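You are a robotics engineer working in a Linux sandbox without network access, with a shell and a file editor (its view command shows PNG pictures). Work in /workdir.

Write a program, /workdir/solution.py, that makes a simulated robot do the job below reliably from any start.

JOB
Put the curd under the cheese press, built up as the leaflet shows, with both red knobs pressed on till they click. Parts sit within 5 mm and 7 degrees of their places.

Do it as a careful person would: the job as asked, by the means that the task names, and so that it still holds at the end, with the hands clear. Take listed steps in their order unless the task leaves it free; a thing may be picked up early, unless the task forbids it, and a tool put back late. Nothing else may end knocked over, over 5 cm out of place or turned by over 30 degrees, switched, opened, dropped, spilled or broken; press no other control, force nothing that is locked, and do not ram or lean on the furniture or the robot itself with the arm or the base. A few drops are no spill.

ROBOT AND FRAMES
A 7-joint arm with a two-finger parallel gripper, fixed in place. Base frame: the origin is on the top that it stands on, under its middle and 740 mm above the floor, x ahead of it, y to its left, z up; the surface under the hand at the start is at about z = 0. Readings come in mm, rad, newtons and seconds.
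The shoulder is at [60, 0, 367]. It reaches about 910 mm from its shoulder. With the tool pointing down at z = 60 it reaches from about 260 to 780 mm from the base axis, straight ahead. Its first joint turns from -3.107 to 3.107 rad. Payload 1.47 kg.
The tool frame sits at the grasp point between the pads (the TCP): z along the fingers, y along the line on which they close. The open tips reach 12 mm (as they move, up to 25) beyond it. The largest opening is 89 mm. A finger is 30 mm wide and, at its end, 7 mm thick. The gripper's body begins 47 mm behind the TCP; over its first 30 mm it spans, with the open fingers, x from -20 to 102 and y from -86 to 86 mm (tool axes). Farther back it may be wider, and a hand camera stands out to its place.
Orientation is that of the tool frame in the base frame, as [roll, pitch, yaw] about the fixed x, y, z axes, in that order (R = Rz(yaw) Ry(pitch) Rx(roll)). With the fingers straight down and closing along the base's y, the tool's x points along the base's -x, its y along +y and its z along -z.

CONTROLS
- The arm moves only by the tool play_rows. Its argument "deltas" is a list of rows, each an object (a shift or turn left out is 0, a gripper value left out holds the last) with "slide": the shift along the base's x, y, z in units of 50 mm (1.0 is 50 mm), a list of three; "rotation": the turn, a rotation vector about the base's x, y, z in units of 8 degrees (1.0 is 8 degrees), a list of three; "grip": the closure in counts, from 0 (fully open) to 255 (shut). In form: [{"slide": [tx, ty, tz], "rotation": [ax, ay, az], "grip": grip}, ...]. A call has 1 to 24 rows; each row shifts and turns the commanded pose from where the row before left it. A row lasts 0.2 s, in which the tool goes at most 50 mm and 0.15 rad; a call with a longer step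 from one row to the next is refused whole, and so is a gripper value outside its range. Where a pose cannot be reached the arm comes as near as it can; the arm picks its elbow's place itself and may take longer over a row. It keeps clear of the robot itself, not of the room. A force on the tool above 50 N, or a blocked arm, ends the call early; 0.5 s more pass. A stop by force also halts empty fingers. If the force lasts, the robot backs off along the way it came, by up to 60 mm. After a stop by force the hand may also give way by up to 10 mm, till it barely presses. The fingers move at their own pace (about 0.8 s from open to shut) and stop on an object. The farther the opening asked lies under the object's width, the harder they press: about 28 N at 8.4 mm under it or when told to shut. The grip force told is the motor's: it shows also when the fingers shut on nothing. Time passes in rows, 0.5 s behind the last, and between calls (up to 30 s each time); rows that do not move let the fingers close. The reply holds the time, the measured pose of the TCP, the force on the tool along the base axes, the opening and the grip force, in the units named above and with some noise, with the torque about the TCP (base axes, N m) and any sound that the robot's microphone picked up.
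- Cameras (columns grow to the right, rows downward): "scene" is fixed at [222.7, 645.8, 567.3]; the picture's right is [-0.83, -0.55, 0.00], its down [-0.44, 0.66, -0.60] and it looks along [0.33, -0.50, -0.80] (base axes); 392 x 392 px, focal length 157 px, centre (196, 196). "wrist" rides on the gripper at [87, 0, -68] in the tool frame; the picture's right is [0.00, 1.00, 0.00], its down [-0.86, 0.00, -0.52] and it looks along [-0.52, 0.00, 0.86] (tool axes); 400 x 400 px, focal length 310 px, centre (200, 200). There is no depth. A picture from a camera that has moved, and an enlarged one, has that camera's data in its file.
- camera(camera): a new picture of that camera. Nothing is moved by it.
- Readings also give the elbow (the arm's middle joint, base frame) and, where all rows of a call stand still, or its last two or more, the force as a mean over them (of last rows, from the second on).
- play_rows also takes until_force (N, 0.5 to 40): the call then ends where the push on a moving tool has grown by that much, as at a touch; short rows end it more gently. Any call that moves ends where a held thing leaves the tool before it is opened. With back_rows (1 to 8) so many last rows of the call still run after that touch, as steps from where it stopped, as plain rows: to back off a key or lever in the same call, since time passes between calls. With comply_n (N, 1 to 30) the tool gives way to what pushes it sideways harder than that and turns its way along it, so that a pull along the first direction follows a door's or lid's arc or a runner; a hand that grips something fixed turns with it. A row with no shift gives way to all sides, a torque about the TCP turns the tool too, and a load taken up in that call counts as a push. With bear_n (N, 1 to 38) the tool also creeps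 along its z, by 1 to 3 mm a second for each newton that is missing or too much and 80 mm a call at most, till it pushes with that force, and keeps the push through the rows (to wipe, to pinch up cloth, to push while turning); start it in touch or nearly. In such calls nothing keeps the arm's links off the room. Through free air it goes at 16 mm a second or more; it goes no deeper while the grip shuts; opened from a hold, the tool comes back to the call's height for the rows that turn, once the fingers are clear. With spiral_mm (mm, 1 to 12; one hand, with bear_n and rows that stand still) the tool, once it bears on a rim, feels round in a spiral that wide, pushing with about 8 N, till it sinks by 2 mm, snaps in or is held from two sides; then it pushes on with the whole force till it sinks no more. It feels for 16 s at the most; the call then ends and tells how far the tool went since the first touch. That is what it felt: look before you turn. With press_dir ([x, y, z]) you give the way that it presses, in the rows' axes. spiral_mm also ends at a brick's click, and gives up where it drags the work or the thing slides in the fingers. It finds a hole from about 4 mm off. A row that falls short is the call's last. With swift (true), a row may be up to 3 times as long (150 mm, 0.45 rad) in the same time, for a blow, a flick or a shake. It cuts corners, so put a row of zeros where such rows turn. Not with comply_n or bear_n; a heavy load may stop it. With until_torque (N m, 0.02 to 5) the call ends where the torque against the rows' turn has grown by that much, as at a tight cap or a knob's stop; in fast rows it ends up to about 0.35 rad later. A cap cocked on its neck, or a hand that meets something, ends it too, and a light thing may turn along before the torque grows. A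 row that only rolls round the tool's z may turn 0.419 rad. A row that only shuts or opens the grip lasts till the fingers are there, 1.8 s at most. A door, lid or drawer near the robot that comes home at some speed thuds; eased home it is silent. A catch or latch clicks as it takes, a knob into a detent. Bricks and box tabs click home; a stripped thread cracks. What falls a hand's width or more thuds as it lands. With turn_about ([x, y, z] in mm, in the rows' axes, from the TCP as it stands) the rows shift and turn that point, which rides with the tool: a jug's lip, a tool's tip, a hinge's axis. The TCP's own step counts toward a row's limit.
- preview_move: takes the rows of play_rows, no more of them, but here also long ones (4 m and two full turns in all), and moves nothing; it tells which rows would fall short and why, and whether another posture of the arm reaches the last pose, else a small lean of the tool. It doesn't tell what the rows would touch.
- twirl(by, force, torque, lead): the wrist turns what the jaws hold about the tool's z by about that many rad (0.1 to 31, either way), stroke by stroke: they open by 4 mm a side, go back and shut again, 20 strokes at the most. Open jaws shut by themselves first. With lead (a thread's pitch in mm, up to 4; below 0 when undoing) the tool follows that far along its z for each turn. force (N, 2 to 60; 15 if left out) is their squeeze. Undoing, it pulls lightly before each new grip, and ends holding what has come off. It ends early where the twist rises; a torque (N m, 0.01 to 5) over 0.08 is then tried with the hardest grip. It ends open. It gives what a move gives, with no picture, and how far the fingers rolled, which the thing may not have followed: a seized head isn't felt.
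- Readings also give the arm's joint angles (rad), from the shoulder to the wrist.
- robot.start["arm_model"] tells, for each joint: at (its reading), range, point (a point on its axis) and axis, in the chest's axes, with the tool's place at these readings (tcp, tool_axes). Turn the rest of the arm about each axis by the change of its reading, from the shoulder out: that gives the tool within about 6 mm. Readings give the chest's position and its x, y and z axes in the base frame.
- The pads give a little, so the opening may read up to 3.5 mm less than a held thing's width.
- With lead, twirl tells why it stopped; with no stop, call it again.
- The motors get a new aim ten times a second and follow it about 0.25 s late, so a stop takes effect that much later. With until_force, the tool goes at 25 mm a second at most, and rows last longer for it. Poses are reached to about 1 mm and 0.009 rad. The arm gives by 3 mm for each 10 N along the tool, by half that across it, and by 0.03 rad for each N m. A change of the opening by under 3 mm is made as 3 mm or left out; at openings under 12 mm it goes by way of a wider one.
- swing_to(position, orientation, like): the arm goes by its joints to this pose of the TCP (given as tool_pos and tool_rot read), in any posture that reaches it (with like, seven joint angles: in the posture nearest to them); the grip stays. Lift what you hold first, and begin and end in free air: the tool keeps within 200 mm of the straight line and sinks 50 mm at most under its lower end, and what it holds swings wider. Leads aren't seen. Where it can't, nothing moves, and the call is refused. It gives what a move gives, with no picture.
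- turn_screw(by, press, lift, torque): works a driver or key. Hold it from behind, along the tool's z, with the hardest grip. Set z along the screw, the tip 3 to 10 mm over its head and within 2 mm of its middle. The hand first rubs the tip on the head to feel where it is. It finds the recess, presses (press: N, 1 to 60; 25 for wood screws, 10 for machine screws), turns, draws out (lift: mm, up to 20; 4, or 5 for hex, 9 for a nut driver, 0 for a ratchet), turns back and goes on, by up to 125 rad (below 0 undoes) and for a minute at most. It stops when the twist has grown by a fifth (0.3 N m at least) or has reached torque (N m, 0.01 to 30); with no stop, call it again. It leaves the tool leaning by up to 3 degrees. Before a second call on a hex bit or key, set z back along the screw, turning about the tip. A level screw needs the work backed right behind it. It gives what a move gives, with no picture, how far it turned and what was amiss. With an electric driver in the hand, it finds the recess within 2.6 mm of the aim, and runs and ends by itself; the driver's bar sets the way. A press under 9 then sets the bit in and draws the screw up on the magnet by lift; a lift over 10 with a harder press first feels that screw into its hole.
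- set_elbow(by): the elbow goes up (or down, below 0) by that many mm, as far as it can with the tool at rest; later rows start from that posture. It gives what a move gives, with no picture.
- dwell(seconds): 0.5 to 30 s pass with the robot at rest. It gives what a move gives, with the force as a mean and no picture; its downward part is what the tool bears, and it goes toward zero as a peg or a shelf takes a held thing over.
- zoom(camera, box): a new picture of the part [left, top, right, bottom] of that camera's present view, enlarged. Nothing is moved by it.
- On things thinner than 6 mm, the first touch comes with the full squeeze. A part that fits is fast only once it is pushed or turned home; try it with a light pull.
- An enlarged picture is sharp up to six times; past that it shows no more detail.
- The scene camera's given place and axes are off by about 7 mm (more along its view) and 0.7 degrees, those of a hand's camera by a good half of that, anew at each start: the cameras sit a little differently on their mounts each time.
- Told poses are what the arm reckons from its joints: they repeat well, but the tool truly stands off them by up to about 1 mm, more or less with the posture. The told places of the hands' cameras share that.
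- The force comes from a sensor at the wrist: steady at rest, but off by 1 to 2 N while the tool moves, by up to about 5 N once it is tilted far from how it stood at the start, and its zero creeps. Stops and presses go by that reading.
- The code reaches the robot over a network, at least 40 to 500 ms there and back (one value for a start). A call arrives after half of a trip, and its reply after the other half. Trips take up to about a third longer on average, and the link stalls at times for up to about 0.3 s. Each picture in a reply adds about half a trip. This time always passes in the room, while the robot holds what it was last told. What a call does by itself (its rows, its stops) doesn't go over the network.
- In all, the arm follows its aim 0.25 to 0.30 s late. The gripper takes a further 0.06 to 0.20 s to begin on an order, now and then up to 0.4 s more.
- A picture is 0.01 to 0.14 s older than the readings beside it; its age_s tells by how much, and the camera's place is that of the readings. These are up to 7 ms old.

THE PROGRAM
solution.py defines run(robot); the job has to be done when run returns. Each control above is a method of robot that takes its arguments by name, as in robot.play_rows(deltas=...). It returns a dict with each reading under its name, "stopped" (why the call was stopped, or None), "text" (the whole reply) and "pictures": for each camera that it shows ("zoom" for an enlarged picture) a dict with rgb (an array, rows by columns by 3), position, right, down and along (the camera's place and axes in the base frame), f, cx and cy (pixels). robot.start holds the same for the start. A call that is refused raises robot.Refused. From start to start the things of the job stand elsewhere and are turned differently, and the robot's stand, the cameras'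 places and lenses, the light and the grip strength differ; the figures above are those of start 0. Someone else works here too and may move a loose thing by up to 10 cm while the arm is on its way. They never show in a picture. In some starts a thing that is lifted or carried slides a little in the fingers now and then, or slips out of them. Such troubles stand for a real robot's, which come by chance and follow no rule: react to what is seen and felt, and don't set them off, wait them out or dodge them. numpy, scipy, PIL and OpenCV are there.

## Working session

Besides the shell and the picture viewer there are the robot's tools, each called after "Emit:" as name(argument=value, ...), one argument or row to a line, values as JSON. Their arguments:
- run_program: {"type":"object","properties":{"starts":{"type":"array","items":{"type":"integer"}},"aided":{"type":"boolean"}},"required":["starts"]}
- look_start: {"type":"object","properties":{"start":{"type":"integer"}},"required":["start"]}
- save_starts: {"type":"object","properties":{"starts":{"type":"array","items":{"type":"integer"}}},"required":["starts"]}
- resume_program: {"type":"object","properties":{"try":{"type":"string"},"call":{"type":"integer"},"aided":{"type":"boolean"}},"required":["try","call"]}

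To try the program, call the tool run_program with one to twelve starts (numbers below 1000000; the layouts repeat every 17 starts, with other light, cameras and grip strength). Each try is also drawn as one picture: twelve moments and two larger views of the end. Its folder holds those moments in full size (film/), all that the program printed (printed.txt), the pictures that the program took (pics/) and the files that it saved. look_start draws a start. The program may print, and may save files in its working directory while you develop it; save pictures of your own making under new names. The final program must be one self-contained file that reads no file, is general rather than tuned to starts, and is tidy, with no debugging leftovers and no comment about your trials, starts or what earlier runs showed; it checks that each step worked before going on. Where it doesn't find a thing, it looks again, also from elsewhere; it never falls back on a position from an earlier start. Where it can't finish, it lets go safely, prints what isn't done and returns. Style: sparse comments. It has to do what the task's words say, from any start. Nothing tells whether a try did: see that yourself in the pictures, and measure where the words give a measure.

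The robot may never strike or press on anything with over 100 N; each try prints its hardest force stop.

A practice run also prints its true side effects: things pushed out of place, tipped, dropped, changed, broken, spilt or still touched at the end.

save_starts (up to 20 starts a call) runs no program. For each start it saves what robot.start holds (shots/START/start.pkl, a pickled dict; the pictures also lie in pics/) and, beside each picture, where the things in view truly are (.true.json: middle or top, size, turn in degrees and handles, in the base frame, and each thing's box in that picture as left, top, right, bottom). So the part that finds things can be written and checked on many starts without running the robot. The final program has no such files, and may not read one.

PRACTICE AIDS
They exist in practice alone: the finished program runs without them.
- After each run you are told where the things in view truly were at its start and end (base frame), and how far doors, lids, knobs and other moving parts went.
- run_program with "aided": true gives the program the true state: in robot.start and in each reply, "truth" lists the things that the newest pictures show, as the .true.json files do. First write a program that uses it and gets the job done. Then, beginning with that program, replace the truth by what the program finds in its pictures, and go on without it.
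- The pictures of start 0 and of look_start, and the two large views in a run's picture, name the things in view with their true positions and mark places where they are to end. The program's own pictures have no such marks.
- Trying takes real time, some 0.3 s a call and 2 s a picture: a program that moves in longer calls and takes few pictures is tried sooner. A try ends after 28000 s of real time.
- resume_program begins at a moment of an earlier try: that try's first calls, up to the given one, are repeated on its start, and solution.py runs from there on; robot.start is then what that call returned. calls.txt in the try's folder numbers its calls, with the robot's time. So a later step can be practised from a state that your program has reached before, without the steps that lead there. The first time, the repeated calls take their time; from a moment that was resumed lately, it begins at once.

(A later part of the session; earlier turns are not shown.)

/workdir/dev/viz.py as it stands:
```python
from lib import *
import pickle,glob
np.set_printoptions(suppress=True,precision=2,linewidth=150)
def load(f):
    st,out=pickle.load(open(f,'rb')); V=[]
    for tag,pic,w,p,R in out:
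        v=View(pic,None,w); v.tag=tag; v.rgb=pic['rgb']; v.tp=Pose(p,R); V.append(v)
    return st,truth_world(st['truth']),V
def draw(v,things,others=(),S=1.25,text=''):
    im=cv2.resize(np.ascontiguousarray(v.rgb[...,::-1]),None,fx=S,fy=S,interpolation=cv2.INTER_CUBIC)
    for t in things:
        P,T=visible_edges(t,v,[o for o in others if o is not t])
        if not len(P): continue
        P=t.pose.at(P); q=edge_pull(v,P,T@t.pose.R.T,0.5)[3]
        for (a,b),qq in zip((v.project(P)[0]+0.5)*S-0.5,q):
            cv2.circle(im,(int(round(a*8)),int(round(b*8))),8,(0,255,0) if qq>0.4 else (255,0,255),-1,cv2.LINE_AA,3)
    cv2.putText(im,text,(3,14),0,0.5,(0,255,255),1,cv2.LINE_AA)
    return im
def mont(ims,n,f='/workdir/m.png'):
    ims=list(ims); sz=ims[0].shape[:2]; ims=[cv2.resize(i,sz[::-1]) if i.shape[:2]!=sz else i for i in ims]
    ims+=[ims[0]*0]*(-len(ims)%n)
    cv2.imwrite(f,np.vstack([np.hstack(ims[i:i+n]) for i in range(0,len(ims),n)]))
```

```bash
cd /workdir/dev; cat c_arm.py; cat z_dev.py build.sh t_sk.py t_held2.py t_b.py
```

```text
# ---------------------------------------------------------------- the arm's own shape

FULL_OPEN = 88.8
UPPER_ARM, FOREARM = np.hypot(52.5, 293), np.hypot(77.5, 342.5)
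WRIST_BEHIND, WRIST_ASIDE = 246.8, 76.0
CAMERA_MOUNT = Pose((86.1, -0.15, -68.8), np.array([[0, 1, 0], [-0.8557, 0, -0.5174], [-0.5174, 0, 0.8557]]).T)
LINK_RADII = vec(54, 56, 72, 68, 70, 55, 50, 56, 56, 62)
Posture = namedtuple('Posture', 'spare bend twist links')


def tip_reach(opening):
    return float(np.interp(opening, [0, 30, 44, 58, 72, 89], [25, 25, 23.8, 21.8, 18.5, 12.3]))


def grip_counts(opening):
    return int(round(np.interp(opening, [0, 10, 19, 30, 72, FULL_OPEN], [255, 226, 200, 170, 50, 0])))


def finger_boxes(opening):
    y, tip = opening / 2, tip_reach(opening)
    return [Box((-16, min(s * y, s * (y + thick)), tip - 60), (16, max(s * y, s * (y + thick)), end))
            for s in (-1, 1) for thick, end in ((8, tip + 1), (15, tip - 15))]


def hand_spheres(opening, closing_to=None):
    """Rows of x, y, z and radius in the tool frame; the radii include a margin."""
    y, tip = opening / 2, tip_reach(closing_to or opening)
    rows = [(88, 0, -72, 25), (70, 0, -98, 14), (52, 0, -118, 14), (-42, 0, -95, 23), (-42, 0, -125, 23),
            (0, 0, -66, 23), (0, 0, -100, 34), (0, 0, -190, 60)]
    for s in (-1, 1):
        rows += [(x, s * (y + b), tip, 1) for x in (-14, 0, 14) for b in (0.5, 6.5)]
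        rows += [(x, s * (y + 3.5), tip - z, 4.5) for x in (-11, 0, 11) for z in (6, 14)]
        rows += [(x, s * (y + 7), tip - z, 9) for x in (-8, 8) for z in (25, 37)]
        rows += [(0, s * (y + 12), tip - 50, 15), (0, s * (y + 29), tip - 68, 14), (0, s * (y + 33), tip - 85, 14)]
        rows += [(x, s * 41, -56, 13) for x in (-11, 11)]
        rows += [(0, s * 30, -70, 26), (0, s * 26, -100, 34), (0, s * 20, -135, 42)]
    return np.array(rows, float)


def arm_posture(P, R):
    """For tool poses, with the elbow up: the spare reach, the last two joints' angles and points along the links."""
    def dot(a, b):
        return (a * b).sum(-1)

    def angle(a, b, about):
        return np.arctan2(dot(np.cross(a, b), about), dot(a, b))

    z = R[:, None, :, 2]
    foot = P[:, None] - WRIST_BEHIND * z
    x0 = unit(np.cross(np.cross(UP, foot - SHOULDER), z))

    def solve(swing):
        x6 = x0 * np.cos(swing)[..., None] + np.cross(z, x0) * np.sin(swing)[..., None]
        wrist = foot + WRIST_ASIDE * x6
        span = np.linalg.norm(wrist - SHOULDER, axis=-1)
        out = unit((wrist - SHOULDER) * [1, 1, 0])
        lean = np.arctan2(radius(wrist), wrist[..., 2] - SHOULDER[2])
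        up = lean - np.arccos(np.clip((UPPER_ARM ** 2 + span ** 2 - FOREARM ** 2) / (2 * UPPER_ARM * span), -1, 1))
        fore = lean + np.arccos(np.clip((FOREARM ** 2 + span ** 2 - UPPER_ARM ** 2) / (2 * FOREARM * span), -1, 1))
        fore = fore + np.arctan2(77.5, 342.5)
        elbow = SHOULDER + UPPER_ARM * (out * np.sin(up)[..., None] + UP * np.cos(up)[..., None])
        z5 = out * np.sin(fore)[..., None] + UP * np.cos(fore)[..., None]
        return x6, np.cross(z, x6), z5, np.cross(UP, out), wrist, elbow, span, up

    swings = np.linspace(-2.2, 2.2, 23)
    _, y6, z5, *_ = solve(np.tile(swings, (len(P), 1)))
    bends = angle(z5, z, y6)
    cost = dot(y6, z5) ** 2 + (0.15 * swings) ** 2 + np.minimum(bends, 0) ** 2
    i, k = np.arange(len(P)), cost[:, 1:-1].argmin(1) + 1
    before, here, after = cost[i, k - 1], cost[i, k], cost[i, k + 1]
    share = np.clip(0.5 * (before - after) / (before + after - 2 * here + 1e-12), -1, 1)
    x6, y6, z5, side, wrist, elbow, span, up = (a[:, 0] for a in solve((swings[k] + 0.2 * share)[:, None]))
    bend, twist = bends[:, len(swings) // 2], angle(-x6, R[:, :, 0], z[:, 0])
    # Bent back past the forearm's line, the wrist may flip over.
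    spare = np.min([UPPER_ARM + FOREARM - span, (span - 205) / 3, (up + 0.7) * 100, radius(wrist) - 110,
                    (2.88 - np.abs(twist)) * 100, (bend + 0.25) * 50], axis=0)
    centres = [foot[:, 0], wrist, elbow, elbow - 50 * side, (elbow + SHOULDER) / 2]
    centres += [wrist - d * z5 - e * y6 for d, e in ((0, 50), (60, 52), (115, 25), (175, 0), (240, 0))]
    return Posture(spare, bend, twist, np.stack(centres, 1))


def clearance(P, R, spheres, things, load=None, posture=None, least_spare=3.0):
    """The least gap for each tool pose, or -99 out of reach. A load is a set of points in the tool frame."""
    posture = posture or arm_posture(P, R)
    if load is not None:
        spheres = np.vstack([spheres, np.c_[load, np.zeros(len(load))]])
    points = np.concatenate([np.einsum('nij,mj->nmi', R, spheres[:, :3]) + P[:, None], posture.links], 1)
    radii = np.broadcast_to(np.r_[spheres[:, 3], LINK_RADII], points.shape[:2])
    gaps = np.minimum(points[..., 2] - radii, 40)
    for thing in things:
        near = np.linalg.norm(points - thing.middle, axis=-1) - radii - thing.shape.reach < gaps
        if near.any():
            gaps[near] = np.minimum(gaps[near], thing.distance(points[near]) - radii[near])
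    return np.where(posture.spare > least_spare, gaps.min(1), -99)


def stack(poses):
    return np.array([a.p for a in poses]), np.array([a.R for a in poses])


def eased(length, turning, pace=1.0):
    """Shares of a leg at which its rows end: slow at both ends."""
    rows = max(length / 42, turning / 0.125) / pace
    steps = np.ones(int(np.ceil(rows + min(2.4, 2 * rows))) or 1)
    for i, share in enumerate((0.25, 0.6)[:(len(steps) - 1) // 2]):
        steps[i] = steps[-1 - i] = share
    return np.cumsum(steps) / steps.sum()


def straight(start, end, pace=1.0):
    shift, rotvec = end.p - start.p, turn_between(start.R, end.R)
    return [Pose(start.p + s * shift, turn(s * rotvec) @ start.R)
            for s in eased(np.linalg.norm(shift), np.linalg.norm(rotvec), pace)]


def arm_coordinates(pose):
    """Radius, bearing and height, then yaw, pitch and roll against the arm's plane."""
    R = spin(-bearing(pose.p)) @ pose.R @ np.diag([1.0, -1.0, -1.0])
    roll, pitch, yaw = Rotation.from_matrix(R).as_euler('yxz')[[1, 0, 2]]
    return vec(radius(pose.p), bearing(pose.p), pose.p[2], yaw, pitch, roll)


def from_arm_coordinates(rows):
    r, heading, z, yaw, pitch, roll = np.transpose(rows)
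    R = spin(heading) @ Rotation.from_euler('yxz', np.c_[pitch, roll, yaw]).as_matrix() @ np.diag([1.0, -1.0, -1.0])
    P = np.c_[SHOULDER[0] + r * np.cos(heading), SHOULDER[1] + r * np.sin(heading), z]
    return [Pose(*pair) for pair in zip(P, R)]


def sweep(start, end, pace=1.0):
    """A leg that goes round the shoulder, so that the last joint stays within its range."""
    a, b = arm_coordinates(start), arm_coordinates(end)
    P, R = stack(from_arm_coordinates(np.linspace(a, b, 13)))
    length = 12 * np.linalg.norm(np.diff(P, axis=0), axis=1).max()
    turning = 12 * max(np.linalg.norm(turn_between(u, v)) for u, v in zip(R, R[1:]))
    return from_arm_coordinates(a + np.outer(eased(length, turning, pace), b - a))


def lifted(pose, height):
    """The pose raised to this height, or as far towards it as the arm reaches with ease."""
    poses = [pose.raised(d) for d in np.linspace(0, max(0, height - pose.p[2]), 12)]
    spare = arm_posture(*stack(poses)).spare
    good = spare > min(11, spare[0] - 1)
    return poses[-1 if good.all() else max(0, good.argmin() - 1)]


def climb(pose, height, gaps_at):
    """Poses that wind upwards from this one, each step going where the arm has most room."""
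    signs = np.array(list(itertools.product((-1, 0, 1), (-1, 0, 1), (0.2, 1), (-1, 0, 1), (-1, 0, 1), [0])))
    poses = [pose]
    while poses[-1].p[2] < height:
        options = from_arm_coordinates(arm_coordinates(poses[-1]) + signs * (10, 10 / radius(pose.p), 18, 0.06, 0.05, 0))
        P, R = stack(options)
        posture = arm_posture(P, R)
        gaps = gaps_at(P, R, posture)
        if gaps.max() < 1:
            break
        worth = (3 * signs[:, 2] - 0.1 * np.abs(signs).sum(1) + 8 * np.minimum(posture.bend, 0.6)
                 - 200 / np.clip(gaps, 0.1, 30) - 30 / np.clip(posture.spare, 1, 20))
        poses.append(options[worth.argmax()])
    return poses


def plain_routes(start, end, pace):
    """Ways from start to end: direct, over the top, and round by places nearer the middle of the reach."""
    yield sweep(start, end, pace)
    low = max(start.p[2], end.p[2])
    heights = [low] + [z for z in (100, 140, 190, 250, 310, 350, 390, 430, 480, 540, 600) if z > low + 15]
    for inner, height in itertools.product((None, 540, 430), heights):
        stops = [lifted(start, height), lifted(end, height)]
        if inner:
            rows = np.array([arm_coordinates(stop) for stop in stops])
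            rows[:, 0], rows[:, 2], rows[:, 4:] = np.clip(rows[:, 0], 380, inner), height, rows[:, 4:] * 0.4
            stops[1:1] = from_arm_coordinates(rows)
        legs = [sweep(a, b, pace) for a, b in zip(stops, stops[1:])]
        yield sum(legs, straight(start, stops[0], pace)) + straight(stops[-1], end, pace)


def routes(start, end, pace, gaps_at):
    yield from plain_routes(start, end, pace)
    for height in (250, 380):
        up, down = climb(start, height, gaps_at), climb(end, height, gaps_at)
        for route in plain_routes(up[-1], down[-1], pace):
            yield up + route + down[-2::-1]


def find_route(start, end, spheres, things, load=None, pace=1.0):
    """The first route with a good margin and a well bent wrist, else the one that comes nearest to that."""
    def gaps_at(P, R, posture):
        return clearance(P, R, spheres, things, load, posture, min(3, ends.spare.min() - 2))

    ends = arm_posture(*stack([start, end]))
    end_gaps, best, best_gap = gaps_at(*stack([start, end]), ends), None, 3
    for route in routes(start, end, pace, gaps_at):
        P, R = (np.vstack([a[1:], (a[1:] + a[:-1]) / 2]) for a in stack([start] + route))
        wanted, posture = np.full(len(P), 18.0), arm_posture(P, R)
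        for pose, gap in zip((start, end), end_gaps):
            wanted = np.minimum(wanted, gap - 1 + 0.25 * np.hypot(*(P - pose.p)[:, :2].T)
                                + 25 * np.linalg.norm(R - pose.R, axis=(1, 2)))
        gaps = gaps_at(P, R, posture)
        gap = gaps[gaps < wanted].min(initial=18)
        # Where the wrist passes nearly straight, the elbow swings out.
        if posture.bend.min() < min(0.55, ends.bend.min() - 0.08):
            gap = min(gap, 6 + 10 * posture.bend.min())
        if gap >= 18:
            return route
        if gap > best_gap:
            best, best_gap = route, gap
    if best is None:
        raise Trouble('no free way for the arm')
    return best


# ---------------------------------------------------------------- moving the arm

FELL_SHORT = 'the arm fell short of its aim'
ELBOW_OUT = 110.0


class Arm:
    def __init__(self, robot):
        self.robot, self.clicks = robot, 0
        self.note(robot.start)
        self.aim = self.pose
        self.opening = self.width

    def note(self, reply):
        self.reply = reply
        self.pose = Pose(reply['tool_pos'], Rotation.from_euler('xyz', reply['tool_rot']).as_matrix())
        self.width, self.force = reply['width'], vec(*reply['contact_force'])
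        self.clicks += any(sound in str(reply.get('heard')) for sound in ('snap', 'click'))
        return reply

    def follow(self, poses, **options):
        """Runs through these poses; tells why it stopped, if it did."""
        for first in range(0, len(poses), 24):
            batch = [self.aim] + poses[first:first + 24]
            rows = [{'slide': ((b.p - a.p) / 50).tolist(), 'rotation': (np.degrees(turn_between(a.R, b.R)) / 8).tolist()}
                    for a, b in zip(batch, batch[1:])]
            stopped = self.note(self.robot.play_rows(deltas=rows, **options))['stopped']
            astray = (np.linalg.norm(self.pose.p - batch[-1].p) / 6
                      + np.linalg.norm(turn_between(self.pose.R, batch[-1].R)) / 0.06)
            yielding = 'bear_n' in options or 'comply_n' in options
            if astray > 1 + np.linalg.norm(self.force) / 4 and not yielding:
                stopped = stopped or FELL_SHORT
            self.aim = self.pose if stopped or yielding else batch[-1]
            if stopped:
                return stopped
        return None

    def grip(self, opening):
        self.opening = opening
        self.note(self.robot.play_rows(deltas=[{'grip': grip_counts(opening)}]))

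    def elbow_aside(self):
        joints = self.reply['joint angles']
        return UPPER_ARM * abs(np.sin(joints[1]) * np.sin(joints[2]))

    def raise_elbow(self):
        for _ in range(3):
            elbow = vec(*self.reply['elbow'])
            if self.elbow_aside() < 30 or np.linalg.norm(self.note(self.robot.set_elbow(by=80))['elbow'] - elbow) < 20:
                break

    def wrist_flipped(self):
        joints = self.reply['joint angles']
        return joints[5] < 0 and abs(joints[4]) > 1.5

    def tangled(self):
        return self.wrist_flipped() or abs(self.reply['joint angles'][2]) > 1.7 or self.elbow_aside() > ELBOW_OUT

    def travel(self, route):
        """Follows a route in stretches, since the elbow drifts aside, most of all with a nearly straight wrist."""
        flipped, aside = self.wrist_flipped(), self.elbow_aside()
        while route:
            count = 6 if arm_posture(*stack(route[:6])).bend.min() > 0.5 else 3
            stopped, route = self.follow(route[:count]), route[count:]
            if stopped in (None, FELL_SHORT):
                self.raise_elbow()
            if stopped or self.wrist_flipped() and not flipped or self.elbow_aside() > max(ELBOW_OUT, aside):
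                return stopped or FELL_SHORT
        return None

    def untangle(self, height, route_to):
        """Rises over everything and swings the joints back into their plain posture."""
        heading = float(bearing(self.pose.p))
        plain = [Pose(SHOULDER * [1, 1, 0] + spin(heading) @ vec(reach, 0, height + 30), hand_turn(heading))
                 for reach in (470, 420, 520, 380)]
        if not self.wrist_flipped():
            self.travel(route_to(plain[0]))
        for _ in range(4):
            rise = height - self.aim.p[2]
            if rise > 20:
                R = turn(-rise / 450 * spin(heading)[:, 1]) @ self.aim.R @ spin(-0.2 * self.reply['joint angles'][6])
                self.travel(straight(self.aim, Pose(self.aim.p + UP * rise, R), 0.7))
        for pose in plain:
            try:
                self.note(self.robot.swing_to(position=pose.p.tolist(), orientation=[np.pi, 0, heading],
                                              like=[heading, 0, 0, 1.7, 0, 1.45, 0]))
                self.aim = self.pose
                return
            except self.robot.Refused:
                self.travel(sweep(self.aim, pose, 0.7))

    def shift(self, by, pace=1.0):
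        return self.follow(straight(self.aim, self.aim.shifted(by), pace))

    def feel(self, direction, legs, force, **options):
        """Goes this way in legs, pairs of a length and a step, until the push grows by the force."""
        steps = np.concatenate([np.full(int(np.ceil(length / step)), length / np.ceil(length / step))
                                for length, step in legs if length > 0])
        return self.follow([self.aim.shifted(direction * d) for d in np.cumsum(steps)], until_force=force, **options)

    def feel_round(self):
        """Feels for the hole in a spiral and pushes down into it."""
        self.follow([self.aim] * 2, bear_n=9, spiral_mm=4, press_dir=[0, 0, -1])

    def steer(self, point, target, within=0.45):
        """Brings a point that rides with the tool to the target, making up for the arm's sag and slack."""
        for _ in range(3):
            miss = target - self.pose.at(point)
            if np.linalg.norm(miss * [1, 1, 0.4]) < within:
                break
            stopped = self.shift(miss * 0.85)
            if stopped:
                return stopped
        return None



import pickle,traceback,time,os
np.set_printoptions(suppress=True,precision=1,linewidth=170)
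LOG=open('log.txt','w'); PICS=[]; CUR={}
def log(*a):
    b=CUR.get('b'); print(f"{b.arm.reply['clock']:6.1f}" if b else '',*a,file=LOG,flush=True)
def tru(thing):
    L=[t for t in CUR.get('truth',[]) if SHAPES.get(t['name']) is thing.shape]
    if not L or thing.pose is None: return ''
    t=min(L,key=lambda t:np.linalg.norm(thing.middle-t['centre'])); return f"err{np.round(thing.middle-t['centre'],1)} tilt {np.degrees(thing.pose.tilt):.1f}/{t['tilt']}"
class Spy:
    def __init__(s,r): s.r=r; s.start=r.start; s.Refused=r.Refused; s.n=0
    def __getattr__(s,name):
        def call(**k):
            rep=getattr(s.r,name)(**k); s.n+=1
            if rep.get('truth'): CUR['truth']=rep['truth']
            if name in('camera','zoom'): CUR['pics']=CUR.get('pics',[])[-1:]+[list(rep['pictures'].values())[0]]
            extra={a[:24]:b for a,b in rep.items() if a not in('stopped','text','clock','tool_pos','tool_rot','contact_force','moment','width','grasp_force','joint angles','elbow','truth','pictures','chest position','chest axes') and b and not a.startswith(('joints allow','mean force','stopped in row','stops so far'))}
            if name=='set_elbow': extra={}
            if rep.get('stopped') or extra: log('   #',s.n,name,(rep.get('stopped') or '').replace('the force on the tool changed by as much as was asked','touch').split("; the commanded pose")[0][:150],extra or '','F',rep['contact_force'],'w',rep['width'])
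            CUR['n']=s.n
            return rep
        return call
def wrapm(cls,name,after=None,before=None):
    f=getattr(cls,name)
    def g(self,*a,**k):
        if before: before(self,*a,**k)
        r=f(self,*a,**k)
        if after: after(self,r,*a,**k)
        return r
    setattr(cls,name,g)
def snap(tag,b,things):
    v=CUR['view']
    for pic in CUR['pics'][-2 if things[0].shape is ROD else -1:]:
        PICS.append((tag,pic,b.arm.width,(b.mount.p,b.mount.R),[(t.name,t.pose.p,t.pose.R) for t in things if t.pose is not None],[(t.name,t.pose.p,t.pose.R) for t in b.things()+([b.held] if b.held else [])],CUR.get('truth'),(b.arm.pose.p,b.arm.pose.R)))
    return f"pic{len(PICS)-1} "+' '.join(f"like {match(t,[v],[o for o in b.things(t)+([b.held] if b.held and t is not b.held else [])]):.2f} {tru(t)}" for t in things if t.pose is not None)
wrapm(Bench,'picture',lambda s,r,*a,**k:CUR.__setitem__('view',r))
wrapm(Bench,'survey',lambda s,r:log('survey mount',s.mount.p,[p.name for p in s.parts if p.pose is None],[(p.name[:12],np.round(s.board.pose.local(p.middle)).tolist(),round(np.degrees(p.pose.tilt))) for p in s.parts if p.pose is not None and (p.pose.tilt>0.05 or p.shape is KNOB)]))
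wrapm(Bench,'confirm',lambda s,r,p,*a:log('  confirm',r,snap('confirm',s,[p])))
wrapm(Bench,'seek',lambda s,r,p:log('  found',p.name,p.middle),lambda s,p:log('  SEEK',p.name))
wrapm(Builder,'pick',lambda s,r,n,f:log(f"  picked #{CUR['n']} direct={r} cost {s.grasp.cost:.0f} pitch {np.degrees(s.grasp.hold.pitch):.0f} tight {s.grasp.hold.tight} width {s.arm.width} force {s.arm.force}"),lambda s,n,f:log('PICK',STEPS[n].name,f"#{CUR['n']}"))
def mh(s,r,g=(),*a):
    d=CUR['ih'].inverse()@s.in_hand
    log('  held',r,snap('held',s,[s.held,*g]),'d',s.in_hand.at(s.grasp.hold.contact)-CUR['ih'].at(s.grasp.hold.contact),np.degrees(turn_between(CUR['ih'].R,s.in_hand.R)),'guides',*[x.pose.at(UP*x.shape.height)-y for x,y in zip(g,CUR['g'])])
wrapm(Builder,'measure_held',mh,lambda s,g=(),*a:CUR.update(ih=s.in_hand,g=[x.pose.at(UP*x.shape.height) for x in g]))
wrapm(Arm,'steer',lambda s,r,p,t,*a:log('  steer',CUR['n']-CUR['n0'],t-s.pose.at(p),'rot',np.degrees(turn_between(s.pose.R,s.aim.R))),lambda s,*a:CUR.update(n0=CUR['n']))
wrapm(Builder,'insert',lambda s,r,n:log('  inserted',(s.arm.pose@s.in_hand).at(s.held.shape.middle)-s.place_of(n).at(s.held.shape.middle),s.arm.force))
wrapm(Builder,'check_place',lambda s,r,n:log('  offset',round(r,1),snap('placed',s,[s.parts[n]]),'off',s.base.pose.local(s.parts[n].middle)-s.parts[n].shape.middle-[STEPS[n].x,0,45+STEPS[n].seat]))
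STATES={}
wrapm(Arm,'untangle',lambda s,r,*h:log('  untangled',np.array(s.reply['joint angles'])),lambda s,*h:log('  UNTANGLE',np.array(s.reply['joint angles']),s.pose.p))
def keep(b,*a):
    if b.held is None:
        STATES[CUR['n']]=dict(mount=(b.mount.p.tolist(),b.mount.R.tolist()),things=[(t.name,t.pose.p.tolist(),t.pose.R.tolist()) for t in b.things()],done=b.done,moved=[t.name for t in b.moved])
wrapm(Builder,'pick',None,keep); wrapm(Bench,'seek',None,keep)
def tinit(s,*a):
    Exception.__init__(s,*a)
    if 'no free way' not in a[0] or traceback.extract_stack()[-3].name!='face': log('  TROUBLE',f"#{CUR['n']}",a[0][:160],[f.name for f in traceback.extract_stack()[-5:-1]]); CUR['tr']=CUR.get('tr',[])+[f"{CUR['b'].done}:{a[0][:22]}"]*(a[0]!='left the tool')
Trouble.__init__=tinit
wrapm(Builder,'press',lambda s,r,*a:log('  pressed',s.arm.clicks,f"#{CUR['n']}"))
wrapm(Builder,'set_aside',lambda s,r,g:log('  set aside at',s.board.pose.local(g.p),round(np.degrees(g.tilt))))
_fs=find_standing
def find_standing(rod,views,others):
    r=_fs(rod,views,others); log('  standing',len(views),f"{match(rod,views,others):.2f}->{match(r,views,others):.2f}",r.pose.axis*257,snap('rod',CUR['b'],[r])); return r
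wrapm(Arm,'travel',lambda s,r,*a:(r or s.elbow_aside()>75) and log('  travel',r and r[:30],'aside',round(s.elbow_aside()),f"#{CUR['n']}"))
_seek=Bench.seek
def seek(s,p):
    if sum('not found' in t for t in CUR.get('tr',[]))>=2: raise SystemError('gave up seeking')
    return _seek(s,p)
Bench.seek=seek
def run(robot):
    if 'STATE' in globals():
        robot.start.setdefault('pictures',{}).setdefault('wrist',robot.camera(camera='wrist')['pictures']['wrist'])
    b=Builder(Spy(robot)); CUR['b']=b; CUR['n']=0; CUR['seed']=int(robot.start['pictures']['wrist']['rgb'].sum())
    if 'STATE' in globals(): restore(b); b.survey=lambda:None
    try: b.build(); print('done',b.done,CUR.get('tr'))
    except Exception as e:
        log(traceback.format_exc()); print('FAILED at',b.done,repr(e)[:100],CUR.get('tr'))
        if isinstance(e,Trouble): b.give_up()
    try: verdict(b)
    except Exception as e: print('no verdict',repr(e))
    pickle.dump(PICS,open('pics.pkl','wb')); pickle.dump(STATES,open('states.pkl','wb'))
def restore(b):
    b.mount=Pose(*STATE['mount']); D={t.name:t for t in b.fixtures+b.parts}
    for n,p,R in STATE['things']: D[n].pose=Pose(p,R)
    b.done=STATE['done']; b.shunned=STATE.get('shunned',[]); b.moved={D[n] for n in STATE['moved']}
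def verdict(b):
    L=b.robot.camera(camera='wrist').get('truth',[])+b.robot.camera(camera='scene').get('truth',[])
    if not L: return
    base=[t for t in L if t['name']=='cheese press base'][0]; c=np.array(base['centre'])*[1,1,0]+[0,0,14]; o=[]
    for n,st in enumerate(STEPS[:b.done]):
        g=c+spin(b.base.pose.yaw)@[st.x,0,45+st.seat+st.shape.height/2]; C=[t for t in L if SHAPES.get(t['name']) is st.shape]
        if not C: o.append('?'); continue
        t=min(C,key=lambda t:np.linalg.norm(g-t['centre'])); y=0 if st.shape.round else (t['yaw']-base['yaw']+90)%180-90
        o.append(f"{np.linalg.norm(g-t['centre']):.0f}"+(f"/t{t['tilt']}" if t['tilt']%180>1 else '')+(f"/y{y:.0f}" if abs(y)>2 else ''))
    print('off',*o,'clicks',b.arm.clicks); log('off',*o)
#!/bin/bash
cd /workdir
cat dev/a_geo.py dev/b_kit.py dev/c_arm.py dev/d_vis.py $(ls dev/e_*.py dev/f_*.py dev/g_*.py dev/h_*.py 2>/dev/null) > dev/lib_core.py
cat dev/lib_core.py dev/truthworld.py > dev/lib.py
if [ -n "$1" ]; then cat dev/lib.py "$@" > solution.py; else cat dev/lib_core.py > solution.py; fi
from t_rod3 import *
from t_b import builder
run='030_start134'; b=builder(run,467); V=views(run,b.mount,480,570); print([v.n for v in V])
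p=b.parts[9]; last=p.pose; p.pose=None
for Vs,places in ((V[:1],grid(Pose(last.p*[1,1,0]),(-170,-170),(170,170))),(V[:2],grid(Pose(last.p*[1,1,0]),(-170,-170),(170,170))),(V[2:8],b.table())):
    for tumbled in (False,True):
        t0=time.time(); s,f=b.spot(p,Vs,places,tumbled,alike=6); print(tumbled,round(s,2),f and (f.middle,f.pose.axis),round(time.time()-t0))
print(last.p,b.board.pose.local(vec(688,-181,19)))
mont([draw(v,[f] if f else [],b.things(),S=0.9,text=str(v.n)) for v in V[:8]],4)
from t_held import *
import time
rng=np.random.default_rng(0)
slide=float(sys.argv[1]); only=sys.argv[2:] 
res=defaultdict(list)
for k,(r,i,v) in enumerate(DATA):
    th=v.fitted[0]
    if v.tag!='held' or (only and not any(o in th.name for o in only)): continue
    views=[v]
    if th.shape is ROD:
        if DATA[k-1][2].tag!='held' or not np.allclose(DATA[k-1][2].tp.p,v.tp.p) : continue
        views=[DATA[k-1][2],v]
    c,t=T(v,th)
    if t is None or t['tilt']%180>4 : continue
    R=th.pose.R; ax=R[:,2]; R=leaning_to(ax*np.sign(ax[2])).T@R
    if not th.shape.round: R=spin(wrap(2*(np.radians(t['yaw'])-np.arctan2(R[1,0],R[0,0])))/2)@R
    true=Pose(c-R@th.shape.middle,R); P=v.tp.at((0,0,18)); pinch=true.local(P)
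    h=v.tp.R[:,1]; lv=unit(np.cross(h,UP))
    if th.shape is ROD: true=th.pose; pinch=true.local(P)
    ang=rng.normal()*(0.01+0.007*slide); d=lv*rng.normal()*(0.6+0.1*slide)+UP*(rng.normal()*0.5+slide)
    R2=turn(h*ang)@true.R; g=th.moved_to(Pose(P+d-R2@pinch,R2))
    t0=time.time(); sc,f=find_held(g,pinch,v.tp,views,[x for x in v.all if x is not th])
    e=(f.middle-c) if th.shape is not ROD else f.pose.p-th.pose.p
    res[th.name].append((np.hypot(*e[:2]),abs(e[2]),abs(np.degrees(min(f.pose.tilt,np.pi-f.pose.tilt))-t['tilt']%180),sc,time.time()-t0))
    if np.hypot(*e[:2])>2.2: print(r,i,th.name,e,np.degrees(f.pose.tilt).round(1),t['tilt'],round(sc,2))
for k,a in res.items(): print(f'{k:18}',len(a),np.mean(a,0),np.max(a,0)[:3],np.min(a,0)[3].round(2))
from rp import *
import time
def builder(run,n=None):
    S=pickle.load(open(f'/workdir/runs/{run}/states.pkl','rb')); s=S[max(k for k in S if n is None or k<=n)]
    b=Builder.__new__(Builder); b.mount=Pose(*s['mount']); b.held=None; b.shunned=[]
    b.board,b.holders,b.base,b.leaflet=(Thing(*a) for a in (('board', BOARD), ('holders', HOLDERS), ('base', BASE), ('leaflet', LEAFLET)))
    b.fixtures=[Thing('stand', STAND, Pose()), b.board, b.holders, b.base, b.leaflet]; b.parts=[Thing(s.name,s.shape) for s in STEPS]
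    D={t.name:t for t in b.fixtures+b.parts}
    for a,p,R in s['things']: D[a].pose=Pose(p,R)
    b.done=s['done']; b.moved={D[a] for a in s['moved']}
    return b
if __name__=='__main__':
    b=builder('026_start81'); part=b.parts[4]; print(part.pose.p,part.pose.axis)
    for built in (0,1):
        if built:
            for k in range(4): b.parts[k].pose=b.ideal(k)
        picks=Picks(part,b.things(part)); print('ease',picks.ease())
        spots=free_spots(ROD,b.board,b.things(part)+b.things_at(4,part)); print([b.board.pose.local(s).round() for s in spots])
        g=set_down(picks,spots,np.pi/2); print('any',g and g.cost)
        t0=time.time()
        try: g,d=b.plan(4,True); print(g.cost,d,time.time()-t0)
        except Trouble as e: print(e,time.time()-t0); b=builder('026_start81'); part=b.parts[4]
```

```bash
cd /workdir/dev; cat rp.py rp2.py t_held.py t_rod3.py ed.py; df -h /workdir | tail -1; nproc
```

```text
from viz import *
import sys
SH={s.name:s.shape for s in STEPS}; SH.update(board=BOARD,holders=HOLDERS,base=BASE,leaflet=LEAFLET,stand=STAND)
def pics(run):
    out=[]
    f=sorted(glob.glob(f'/workdir/runs/{run}*/pics.pkl'),key=len)[0]
    for tag,pic,w,m,fitted,al,truth,tp in pickle.load(open(f,'rb')):
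        v=View(pic,Pose(*m),w); v.rgb=pic['rgb']; v.tag=tag; v.truth=truth; v.tp=Pose(*tp); v.mount=Pose(*m)
        v.all=[Thing(n,SH[n],Pose(p,R)) for n,p,R in al]
        v.fitted=[next((t for t in v.all if t.name==n),None) or Thing(n,SH[n],Pose(p,R)) for n,p,R in fitted]
        out.append(v)
    return out
if __name__=='__main__':
    V=pics(sys.argv[1]); ids=list(map(int,sys.argv[2:]))
    n=min(3,len(ids))
    mont([draw(V[i],V[i].fitted,V[i].all,S=(1.25 if n>2 else 1.8)*400/V[i].size,text=f'{i} {V[i].tag}') for i in ids],n)
from rp import *
ims=[];C={}
for a in sys.argv[1:]:
    r,i=a.split(':'); V=C.get(r) or C.setdefault(r,pics(r+'/' if 0 else r)); v=V[int(i)]
    ims.append(draw(v,v.fitted,v.all,S=400/v.size*(1 if len(sys.argv)>7 else 1.25),text=f'{a} {v.tag}'))
mont(ims,4 if len(ims)>6 else 3)
import lib
from rp import *
from collections import defaultdict
RUNS=['012_start9']+[f'015_start{s}' for s in (2,3,4,7,10,12)]
def T(v,th):
    L=[t for t in v.truth if SHAPES.get(t['name']) is th.shape]
    if not L: return None,None
    t=min(L,key=lambda t:np.linalg.norm(th.middle-t['centre'])); return np.array(t['centre']),t
DATA=[(r,i,v) for r in RUNS for i,v in enumerate(pics(r))]
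def dish(floor):
    return Shape(DISH.solids,[(55.3, 0.7), (55.7, 19.8), (53.3, 19.6)]+floor, [(56, 3, 19)])
if __name__=='__main__':
  for floor in ([],[(51.8,4.5)],[(52.5,4.5)],[(51,4)],[(52,3.5)],[(50,4)]):
    sh=dish(floor); o=[]
    for r,i,v in DATA:
        th=v.fitted[0]
        if th.shape is DISH and v.tag!='held':
            c,t=T(v,th)
            if t['tilt'] or np.linalg.norm(c-th.middle)>20: continue
            g=Thing('',sh,Pose(c-UP*10)); O=[x for x in v.all if x is not th]
            f=fit(g,[v],O,2,(10,10,0.3,.002,.002,.1)); o.append((match(f,[v],O),np.linalg.norm(f.middle-c)))
    print(floor,np.mean(o,0),np.max(o,0),len(o))
from rp import *
import json,time,os,re
from PIL import Image
def world(run,n=None):
    S=pickle.load(open(f'/workdir/runs/{run}/states.pkl','rb')); s=S[max(k for k in S if n is None or k<=n)]
    return [Thing(a,SH[a],Pose(p,R)) for a,p,R in s['things']],Pose(*s['mount'])
def views(run,mount,lo,hi):
    V=[]
    for f in sorted(glob.glob(f'/workdir/runs/{run}/pics/*_wrist.json'),key=lambda f:int(os.path.basename(f).split('_')[0])):
        n=int(os.path.basename(f).split('_')[0])
        if lo<=n<=hi:
            d=json.load(open(f)); d['rgb']=np.array(Image.open(f[:-4]+'png').convert('RGB')); v=View(d,mount,88.8); v.rgb=d['rgb']; v.n=n; V.append(v)
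    return V
if __name__=='__main__':
    ims=[]
    for run,lo,hi in (('023_start51',335,360),('023_start67',222,330)):
        W,m=world(run,lo); V=views(run,m,lo,hi); print([v.n for v in V])
        ims+=[v.rgb for v in V[:8]]
    mont(ims,5)
class Ed:
    def __init__(s,f): s.f=f; s.t=open(f).read()
    def rep(s,a,b):
        assert a in s.t,a
        s.t=s.t.replace(a,b); return s
    def between(s,a,b,new):
        i=s.t.index(a); j=s.t.index(b,i) if b else len(s.t); s.t=s.t[:i]+new+s.t[j:]; return s
    def __enter__(s): return s
    def __exit__(s,e,*a):
        if e is None: open(s.f,'w').write(s.t)
/dev/vda        252G  4.4G   77G   6% /
2
```

```bash
cd /workdir; grep -n "PICK pressing" -A32 runs/030_start126/log.txt | cut -c1-330 | head -50
```

```text
103: 495.6 PICK pressing bar #338
104- 509.3   confirm True pic44 like 0.79 err[-0.4  0.8 -0.9] tilt 0.0/0
105- 513.5   steer 3 [ 0.1  0.7 -0.4] rot [ 0.1 -0.3  0.3]
106- 519.1   picked #351 direct=True cost 5 pitch 15 tight False width 10.0 force [ 0.  -0.7  2. ]
107- 531.8   held True pic45 like 0.52 err[-3.8 -6.9 30. ] tilt 3.1/0 like 0.38 err[-0.2  0.3 -1.4] tilt 0.1/0 like 0.47 err[-1.   0.9 -1.5] tilt 0.2/0 d [ 5.4 -0.   2.6] [ 0.  -2.9  1.2] guides [-0. -0.  0.] [ 0. -0. -0.]
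108- 533.9   held True pic46 like 0.52 err[-3.  -5.1 30.2] tilt 0.3/2 like 0.33 err[-0.2 -0.7 -1.4] tilt 0.1/0 like 0.46 err[-1.9 -0.1 -1.5] tilt 0.2/1 d [-0.1  0.   0.4] [-0.2  0.2  0.5] guides [0. 0. 0.] [ 0. -0. -0.]
109- 538.0   steer 3 [-0.4 -0.  -1.5] rot [-0.   0.2  0.1]
110- 538.0    # 367 play_rows stopped in row 5: touch  F [-0.9, -1.2, 0.8] w 10.0
111- 540.7   held True pic47 like 0.52 err[-1.6 -4.6 22.2] tilt 1.1/2 like 0.09 err[-0.2 -1.7 -1.4] tilt 0.1/1 like 0.55 err[-0.9  0.9 -1.5] tilt 0.2/0 d [-2.2 -0.1  1.6] [-1.   1.2  2.3] guides [0. 0. 0.] [ 0. -0.  0.]
112- 542.7   held True pic48 like 0.53 err[-2.1 -4.9 21.9] tilt 0.7/1 like 0.30 err[-0.2  0.4 -1.4] tilt 0.1/0 like 0.46 err[-0.9 -0.1 -1.5] tilt 0.2/0 d [ 0.1 -0.  -0.1] [ 0.2 -0.5  0.2] guides [0.  0.1 0. ] [-0.  0. -0.]
113- 546.8   steer 3 [-0.1 -0.3 -0.1] rot [-0.3 -0.2  0.2]
114- 546.8    # 376 play_rows stopped in row 7: touch  F [-0.8, -0.7, 1.3] w 10.0
115- 548.8    # 377 play_rows  {'the tool went since the ': [0.9, -0.3, -0.3]} F [-0.9, -1.1, 6.7] w 10.0
116- 567.4   held True pic49 like 0.55 err[-1.3 -4.5 20.6] tilt 0.3/2 like 0.26 err[-0.2 -1.6 -1.4] tilt 0.1/1 like 0.42 err[-0.9  0.7 -1.5] tilt 0.2/0 d [-0.5 -0.2  1.4] [-0.6  0.2  2.7] guides [0. 0. 0.] [ 0.1 -0.2  0. ]
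117- 569.6   held True pic50 like 0.50 err[-1.2 -4.6 20.3] tilt 0.7/1 like 0.37 err[-0.2  0.2 -1.4] tilt 0.1/0 like 0.36 err[-1.  -1.  -1.5] tilt 0.2/1 d [-0.1  0.  -0.1] [ 0.1 -0.4  0.1] guides [-0.1 -0.1 -0. ] [-0.1  0.3 -0. ]
118- 573.7   steer 3 [-0.4  1.   0.3] rot [-0.3 -0.3 -1.1]
119- 573.7    # 386 play_rows stopped in row 24: touch  F [-1.2, -0.8, 1.8] w 10.0
120- 579.1    # 387 play_rows stopped in row 6: touch  F [-1.5, -0.8, 2.0] w 10.0
121- 583.1   held True pic51 like 0.54 err[-1.6 -3.9 20.1] tilt 0.5/1 like 0.47 err[-0.3  1.1 -1.4] tilt 0.1/0 like 0.51 err[ 0.1  0.8 -1.5] tilt 0.2/0 d [-0.  -0.   0.2] [-0.9  0.   1.8] guides [-0.1 -0.1 -0. ] [ 0.1 -0.2  0. ]
122- 585.0   held True pic52 like 0.51 err[-1.3 -4.  19.7] tilt 0.8/1 like 0.48 err[-0.3  1.1 -1.4] tilt 0.1/0 like 0.50 err[ 0.1  0.8 -1.5] tilt 0.2/0 d [-0.1  0.   0.1] [-0.2 -0.9 -0. ] guides [-0. -0.  0.] [-0.   0.1 -0. ]
123- 589.0   steer 3 [-0.3 -0.3 -0.2] rot [-0.1  0.1  0.2]
124- 589.0    # 396 play_rows stopped in row 8: touch  F [-0.3, -1.0, -0.1] w 9.6
125- 596.5    # 398 play_rows stopped in row 24: touch  F [-1.1, -0.8, 2.1] w 9.6
126- 604.2   TROUBLE #399 it does not go in ['build', 'fit_part', 'g', 'insert']
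127- 619.5   held False pic53 like 0.08 err[-0.4  0.4 20. ] tilt 0.2/1 d [0. 0. 0.] [0. 0. 0.] guides
128- 621.0    # 412 play_rows stopped in row 5: touch  F [0.5, -1.3, 1.2] w 10.0
129- 625.5   set aside at [335.  -39.8  23.1] 0
130- 637.3   standing 4 0.02->0.02 [  0.   0. 257.] pic55 like 0.01 err[-30.2  50.3  -1.4] tilt 0.0/0
131- 652.1   standing 4 0.06->0.06 [  0.   0. 257.] pic57 like 0.10 err[-23.3   8.7  -1.5] tilt 0.0/3
132: 652.1 PICK pressing bar #436
133- 676.0   confirm True pic58 like 0.78 err[ 0.8  0.6 -2.7] tilt 7.4/7
134- 700.5   confirm True pic59 like 0.77 err[-0.1 -0.  -2.1] tilt 7.3/7
135- 702.4   steer 0 [ 0.2 -0.1 -0.2] rot [0.2 0.  0. ]
136- 708.0   picked #466 direct=True cost 7 pitch -30 tight False width 9.6 force [-0.9 -1.9  0. ]
137- 708.0    # 467 play_rows stopped in row 5: the held thing left the tool  F [-0.7, -1.7, 0.9] w 0.0
138- 709.9   travel stopped in row 5: the held thi aside 31 #467
139- 709.9   TROUBLE #467 stopped in row 5: the held thing left the tool; the commanded pose is now the measured one ['insert', 'carry', 'go', 'check']
140- 709.9   SEEK pressing bar
141- 739.0   travel None aside 81 #483
142- 748.3   confirm True pic60 like 0.69 err[-0.4  0.3 -1.4] tilt 0.0/0
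143- 748.3   found pressing bar [ 690.6 -347.7   50.6]
144- 767.0   standing 4 0.02->0.02 [  0.   0. 257.] pic62 like 0.02 err[-30.2  50.3  -1.4] tilt 0.0/0
145- 783.8   standing 4 0.06->0.06 [  0.   0. 257.] pic64 like 0.10 err[-23.3   8.7  -1.5] tilt 0.0/3
146: 783.8 PICK pressing bar #521
147- 802.7   confirm True pic65 like 0.75 err[-0.4 -0.2 -1.6] tilt 0.0/0
148- 805.5   steer 1 [ 0.  -0.3 -0.5] rot [-0.1 -0.1  0.2]
149- 811.1   picked #532 direct=True cost 6 pitch -15 tight False width 9.6 force [-0.2 -1.7 -0.3]
150- 831.4   held True pic66 like 0.76 err[-0.6  1.  -1.1] tilt 0.3/0 like 0.03 err[-30.2  50.3  -1.4] tilt 0.0/0 like 0.06 err[-23.3   8.7  -1.5] tilt 0.0/3 d [-0.9 -0.1 -0.2] [ 0.2 -0.2 -0.2] guides [0. 0. 0.] [0. 0. 0.]
151- 832.9   held True pic67 like 0.78 err[ 0.   1.1 -1.5] tilt 0.3/0 like 0.01 err[-30.2  50.3  -1.4] tilt 0.0/0 like 0.03 err[-23.3   8.7  -1.5] tilt 0.0/3 d [-0.2 -0.   0.1] [-0.   0.1 -0. ] guides [0. 0. 0.] [0. 0. 0.]
152- 836.3   steer 3 [-0.2 -0.6  0.6] rot [-0.3  0.1 -0.4]
```

```bash
cd /workdir/dev; python rp2.py 030_start126:45 030_start126:46 030_start126:47 030_start126:53 030_start126:66 030_start126:67
```

```text
(no output)
```

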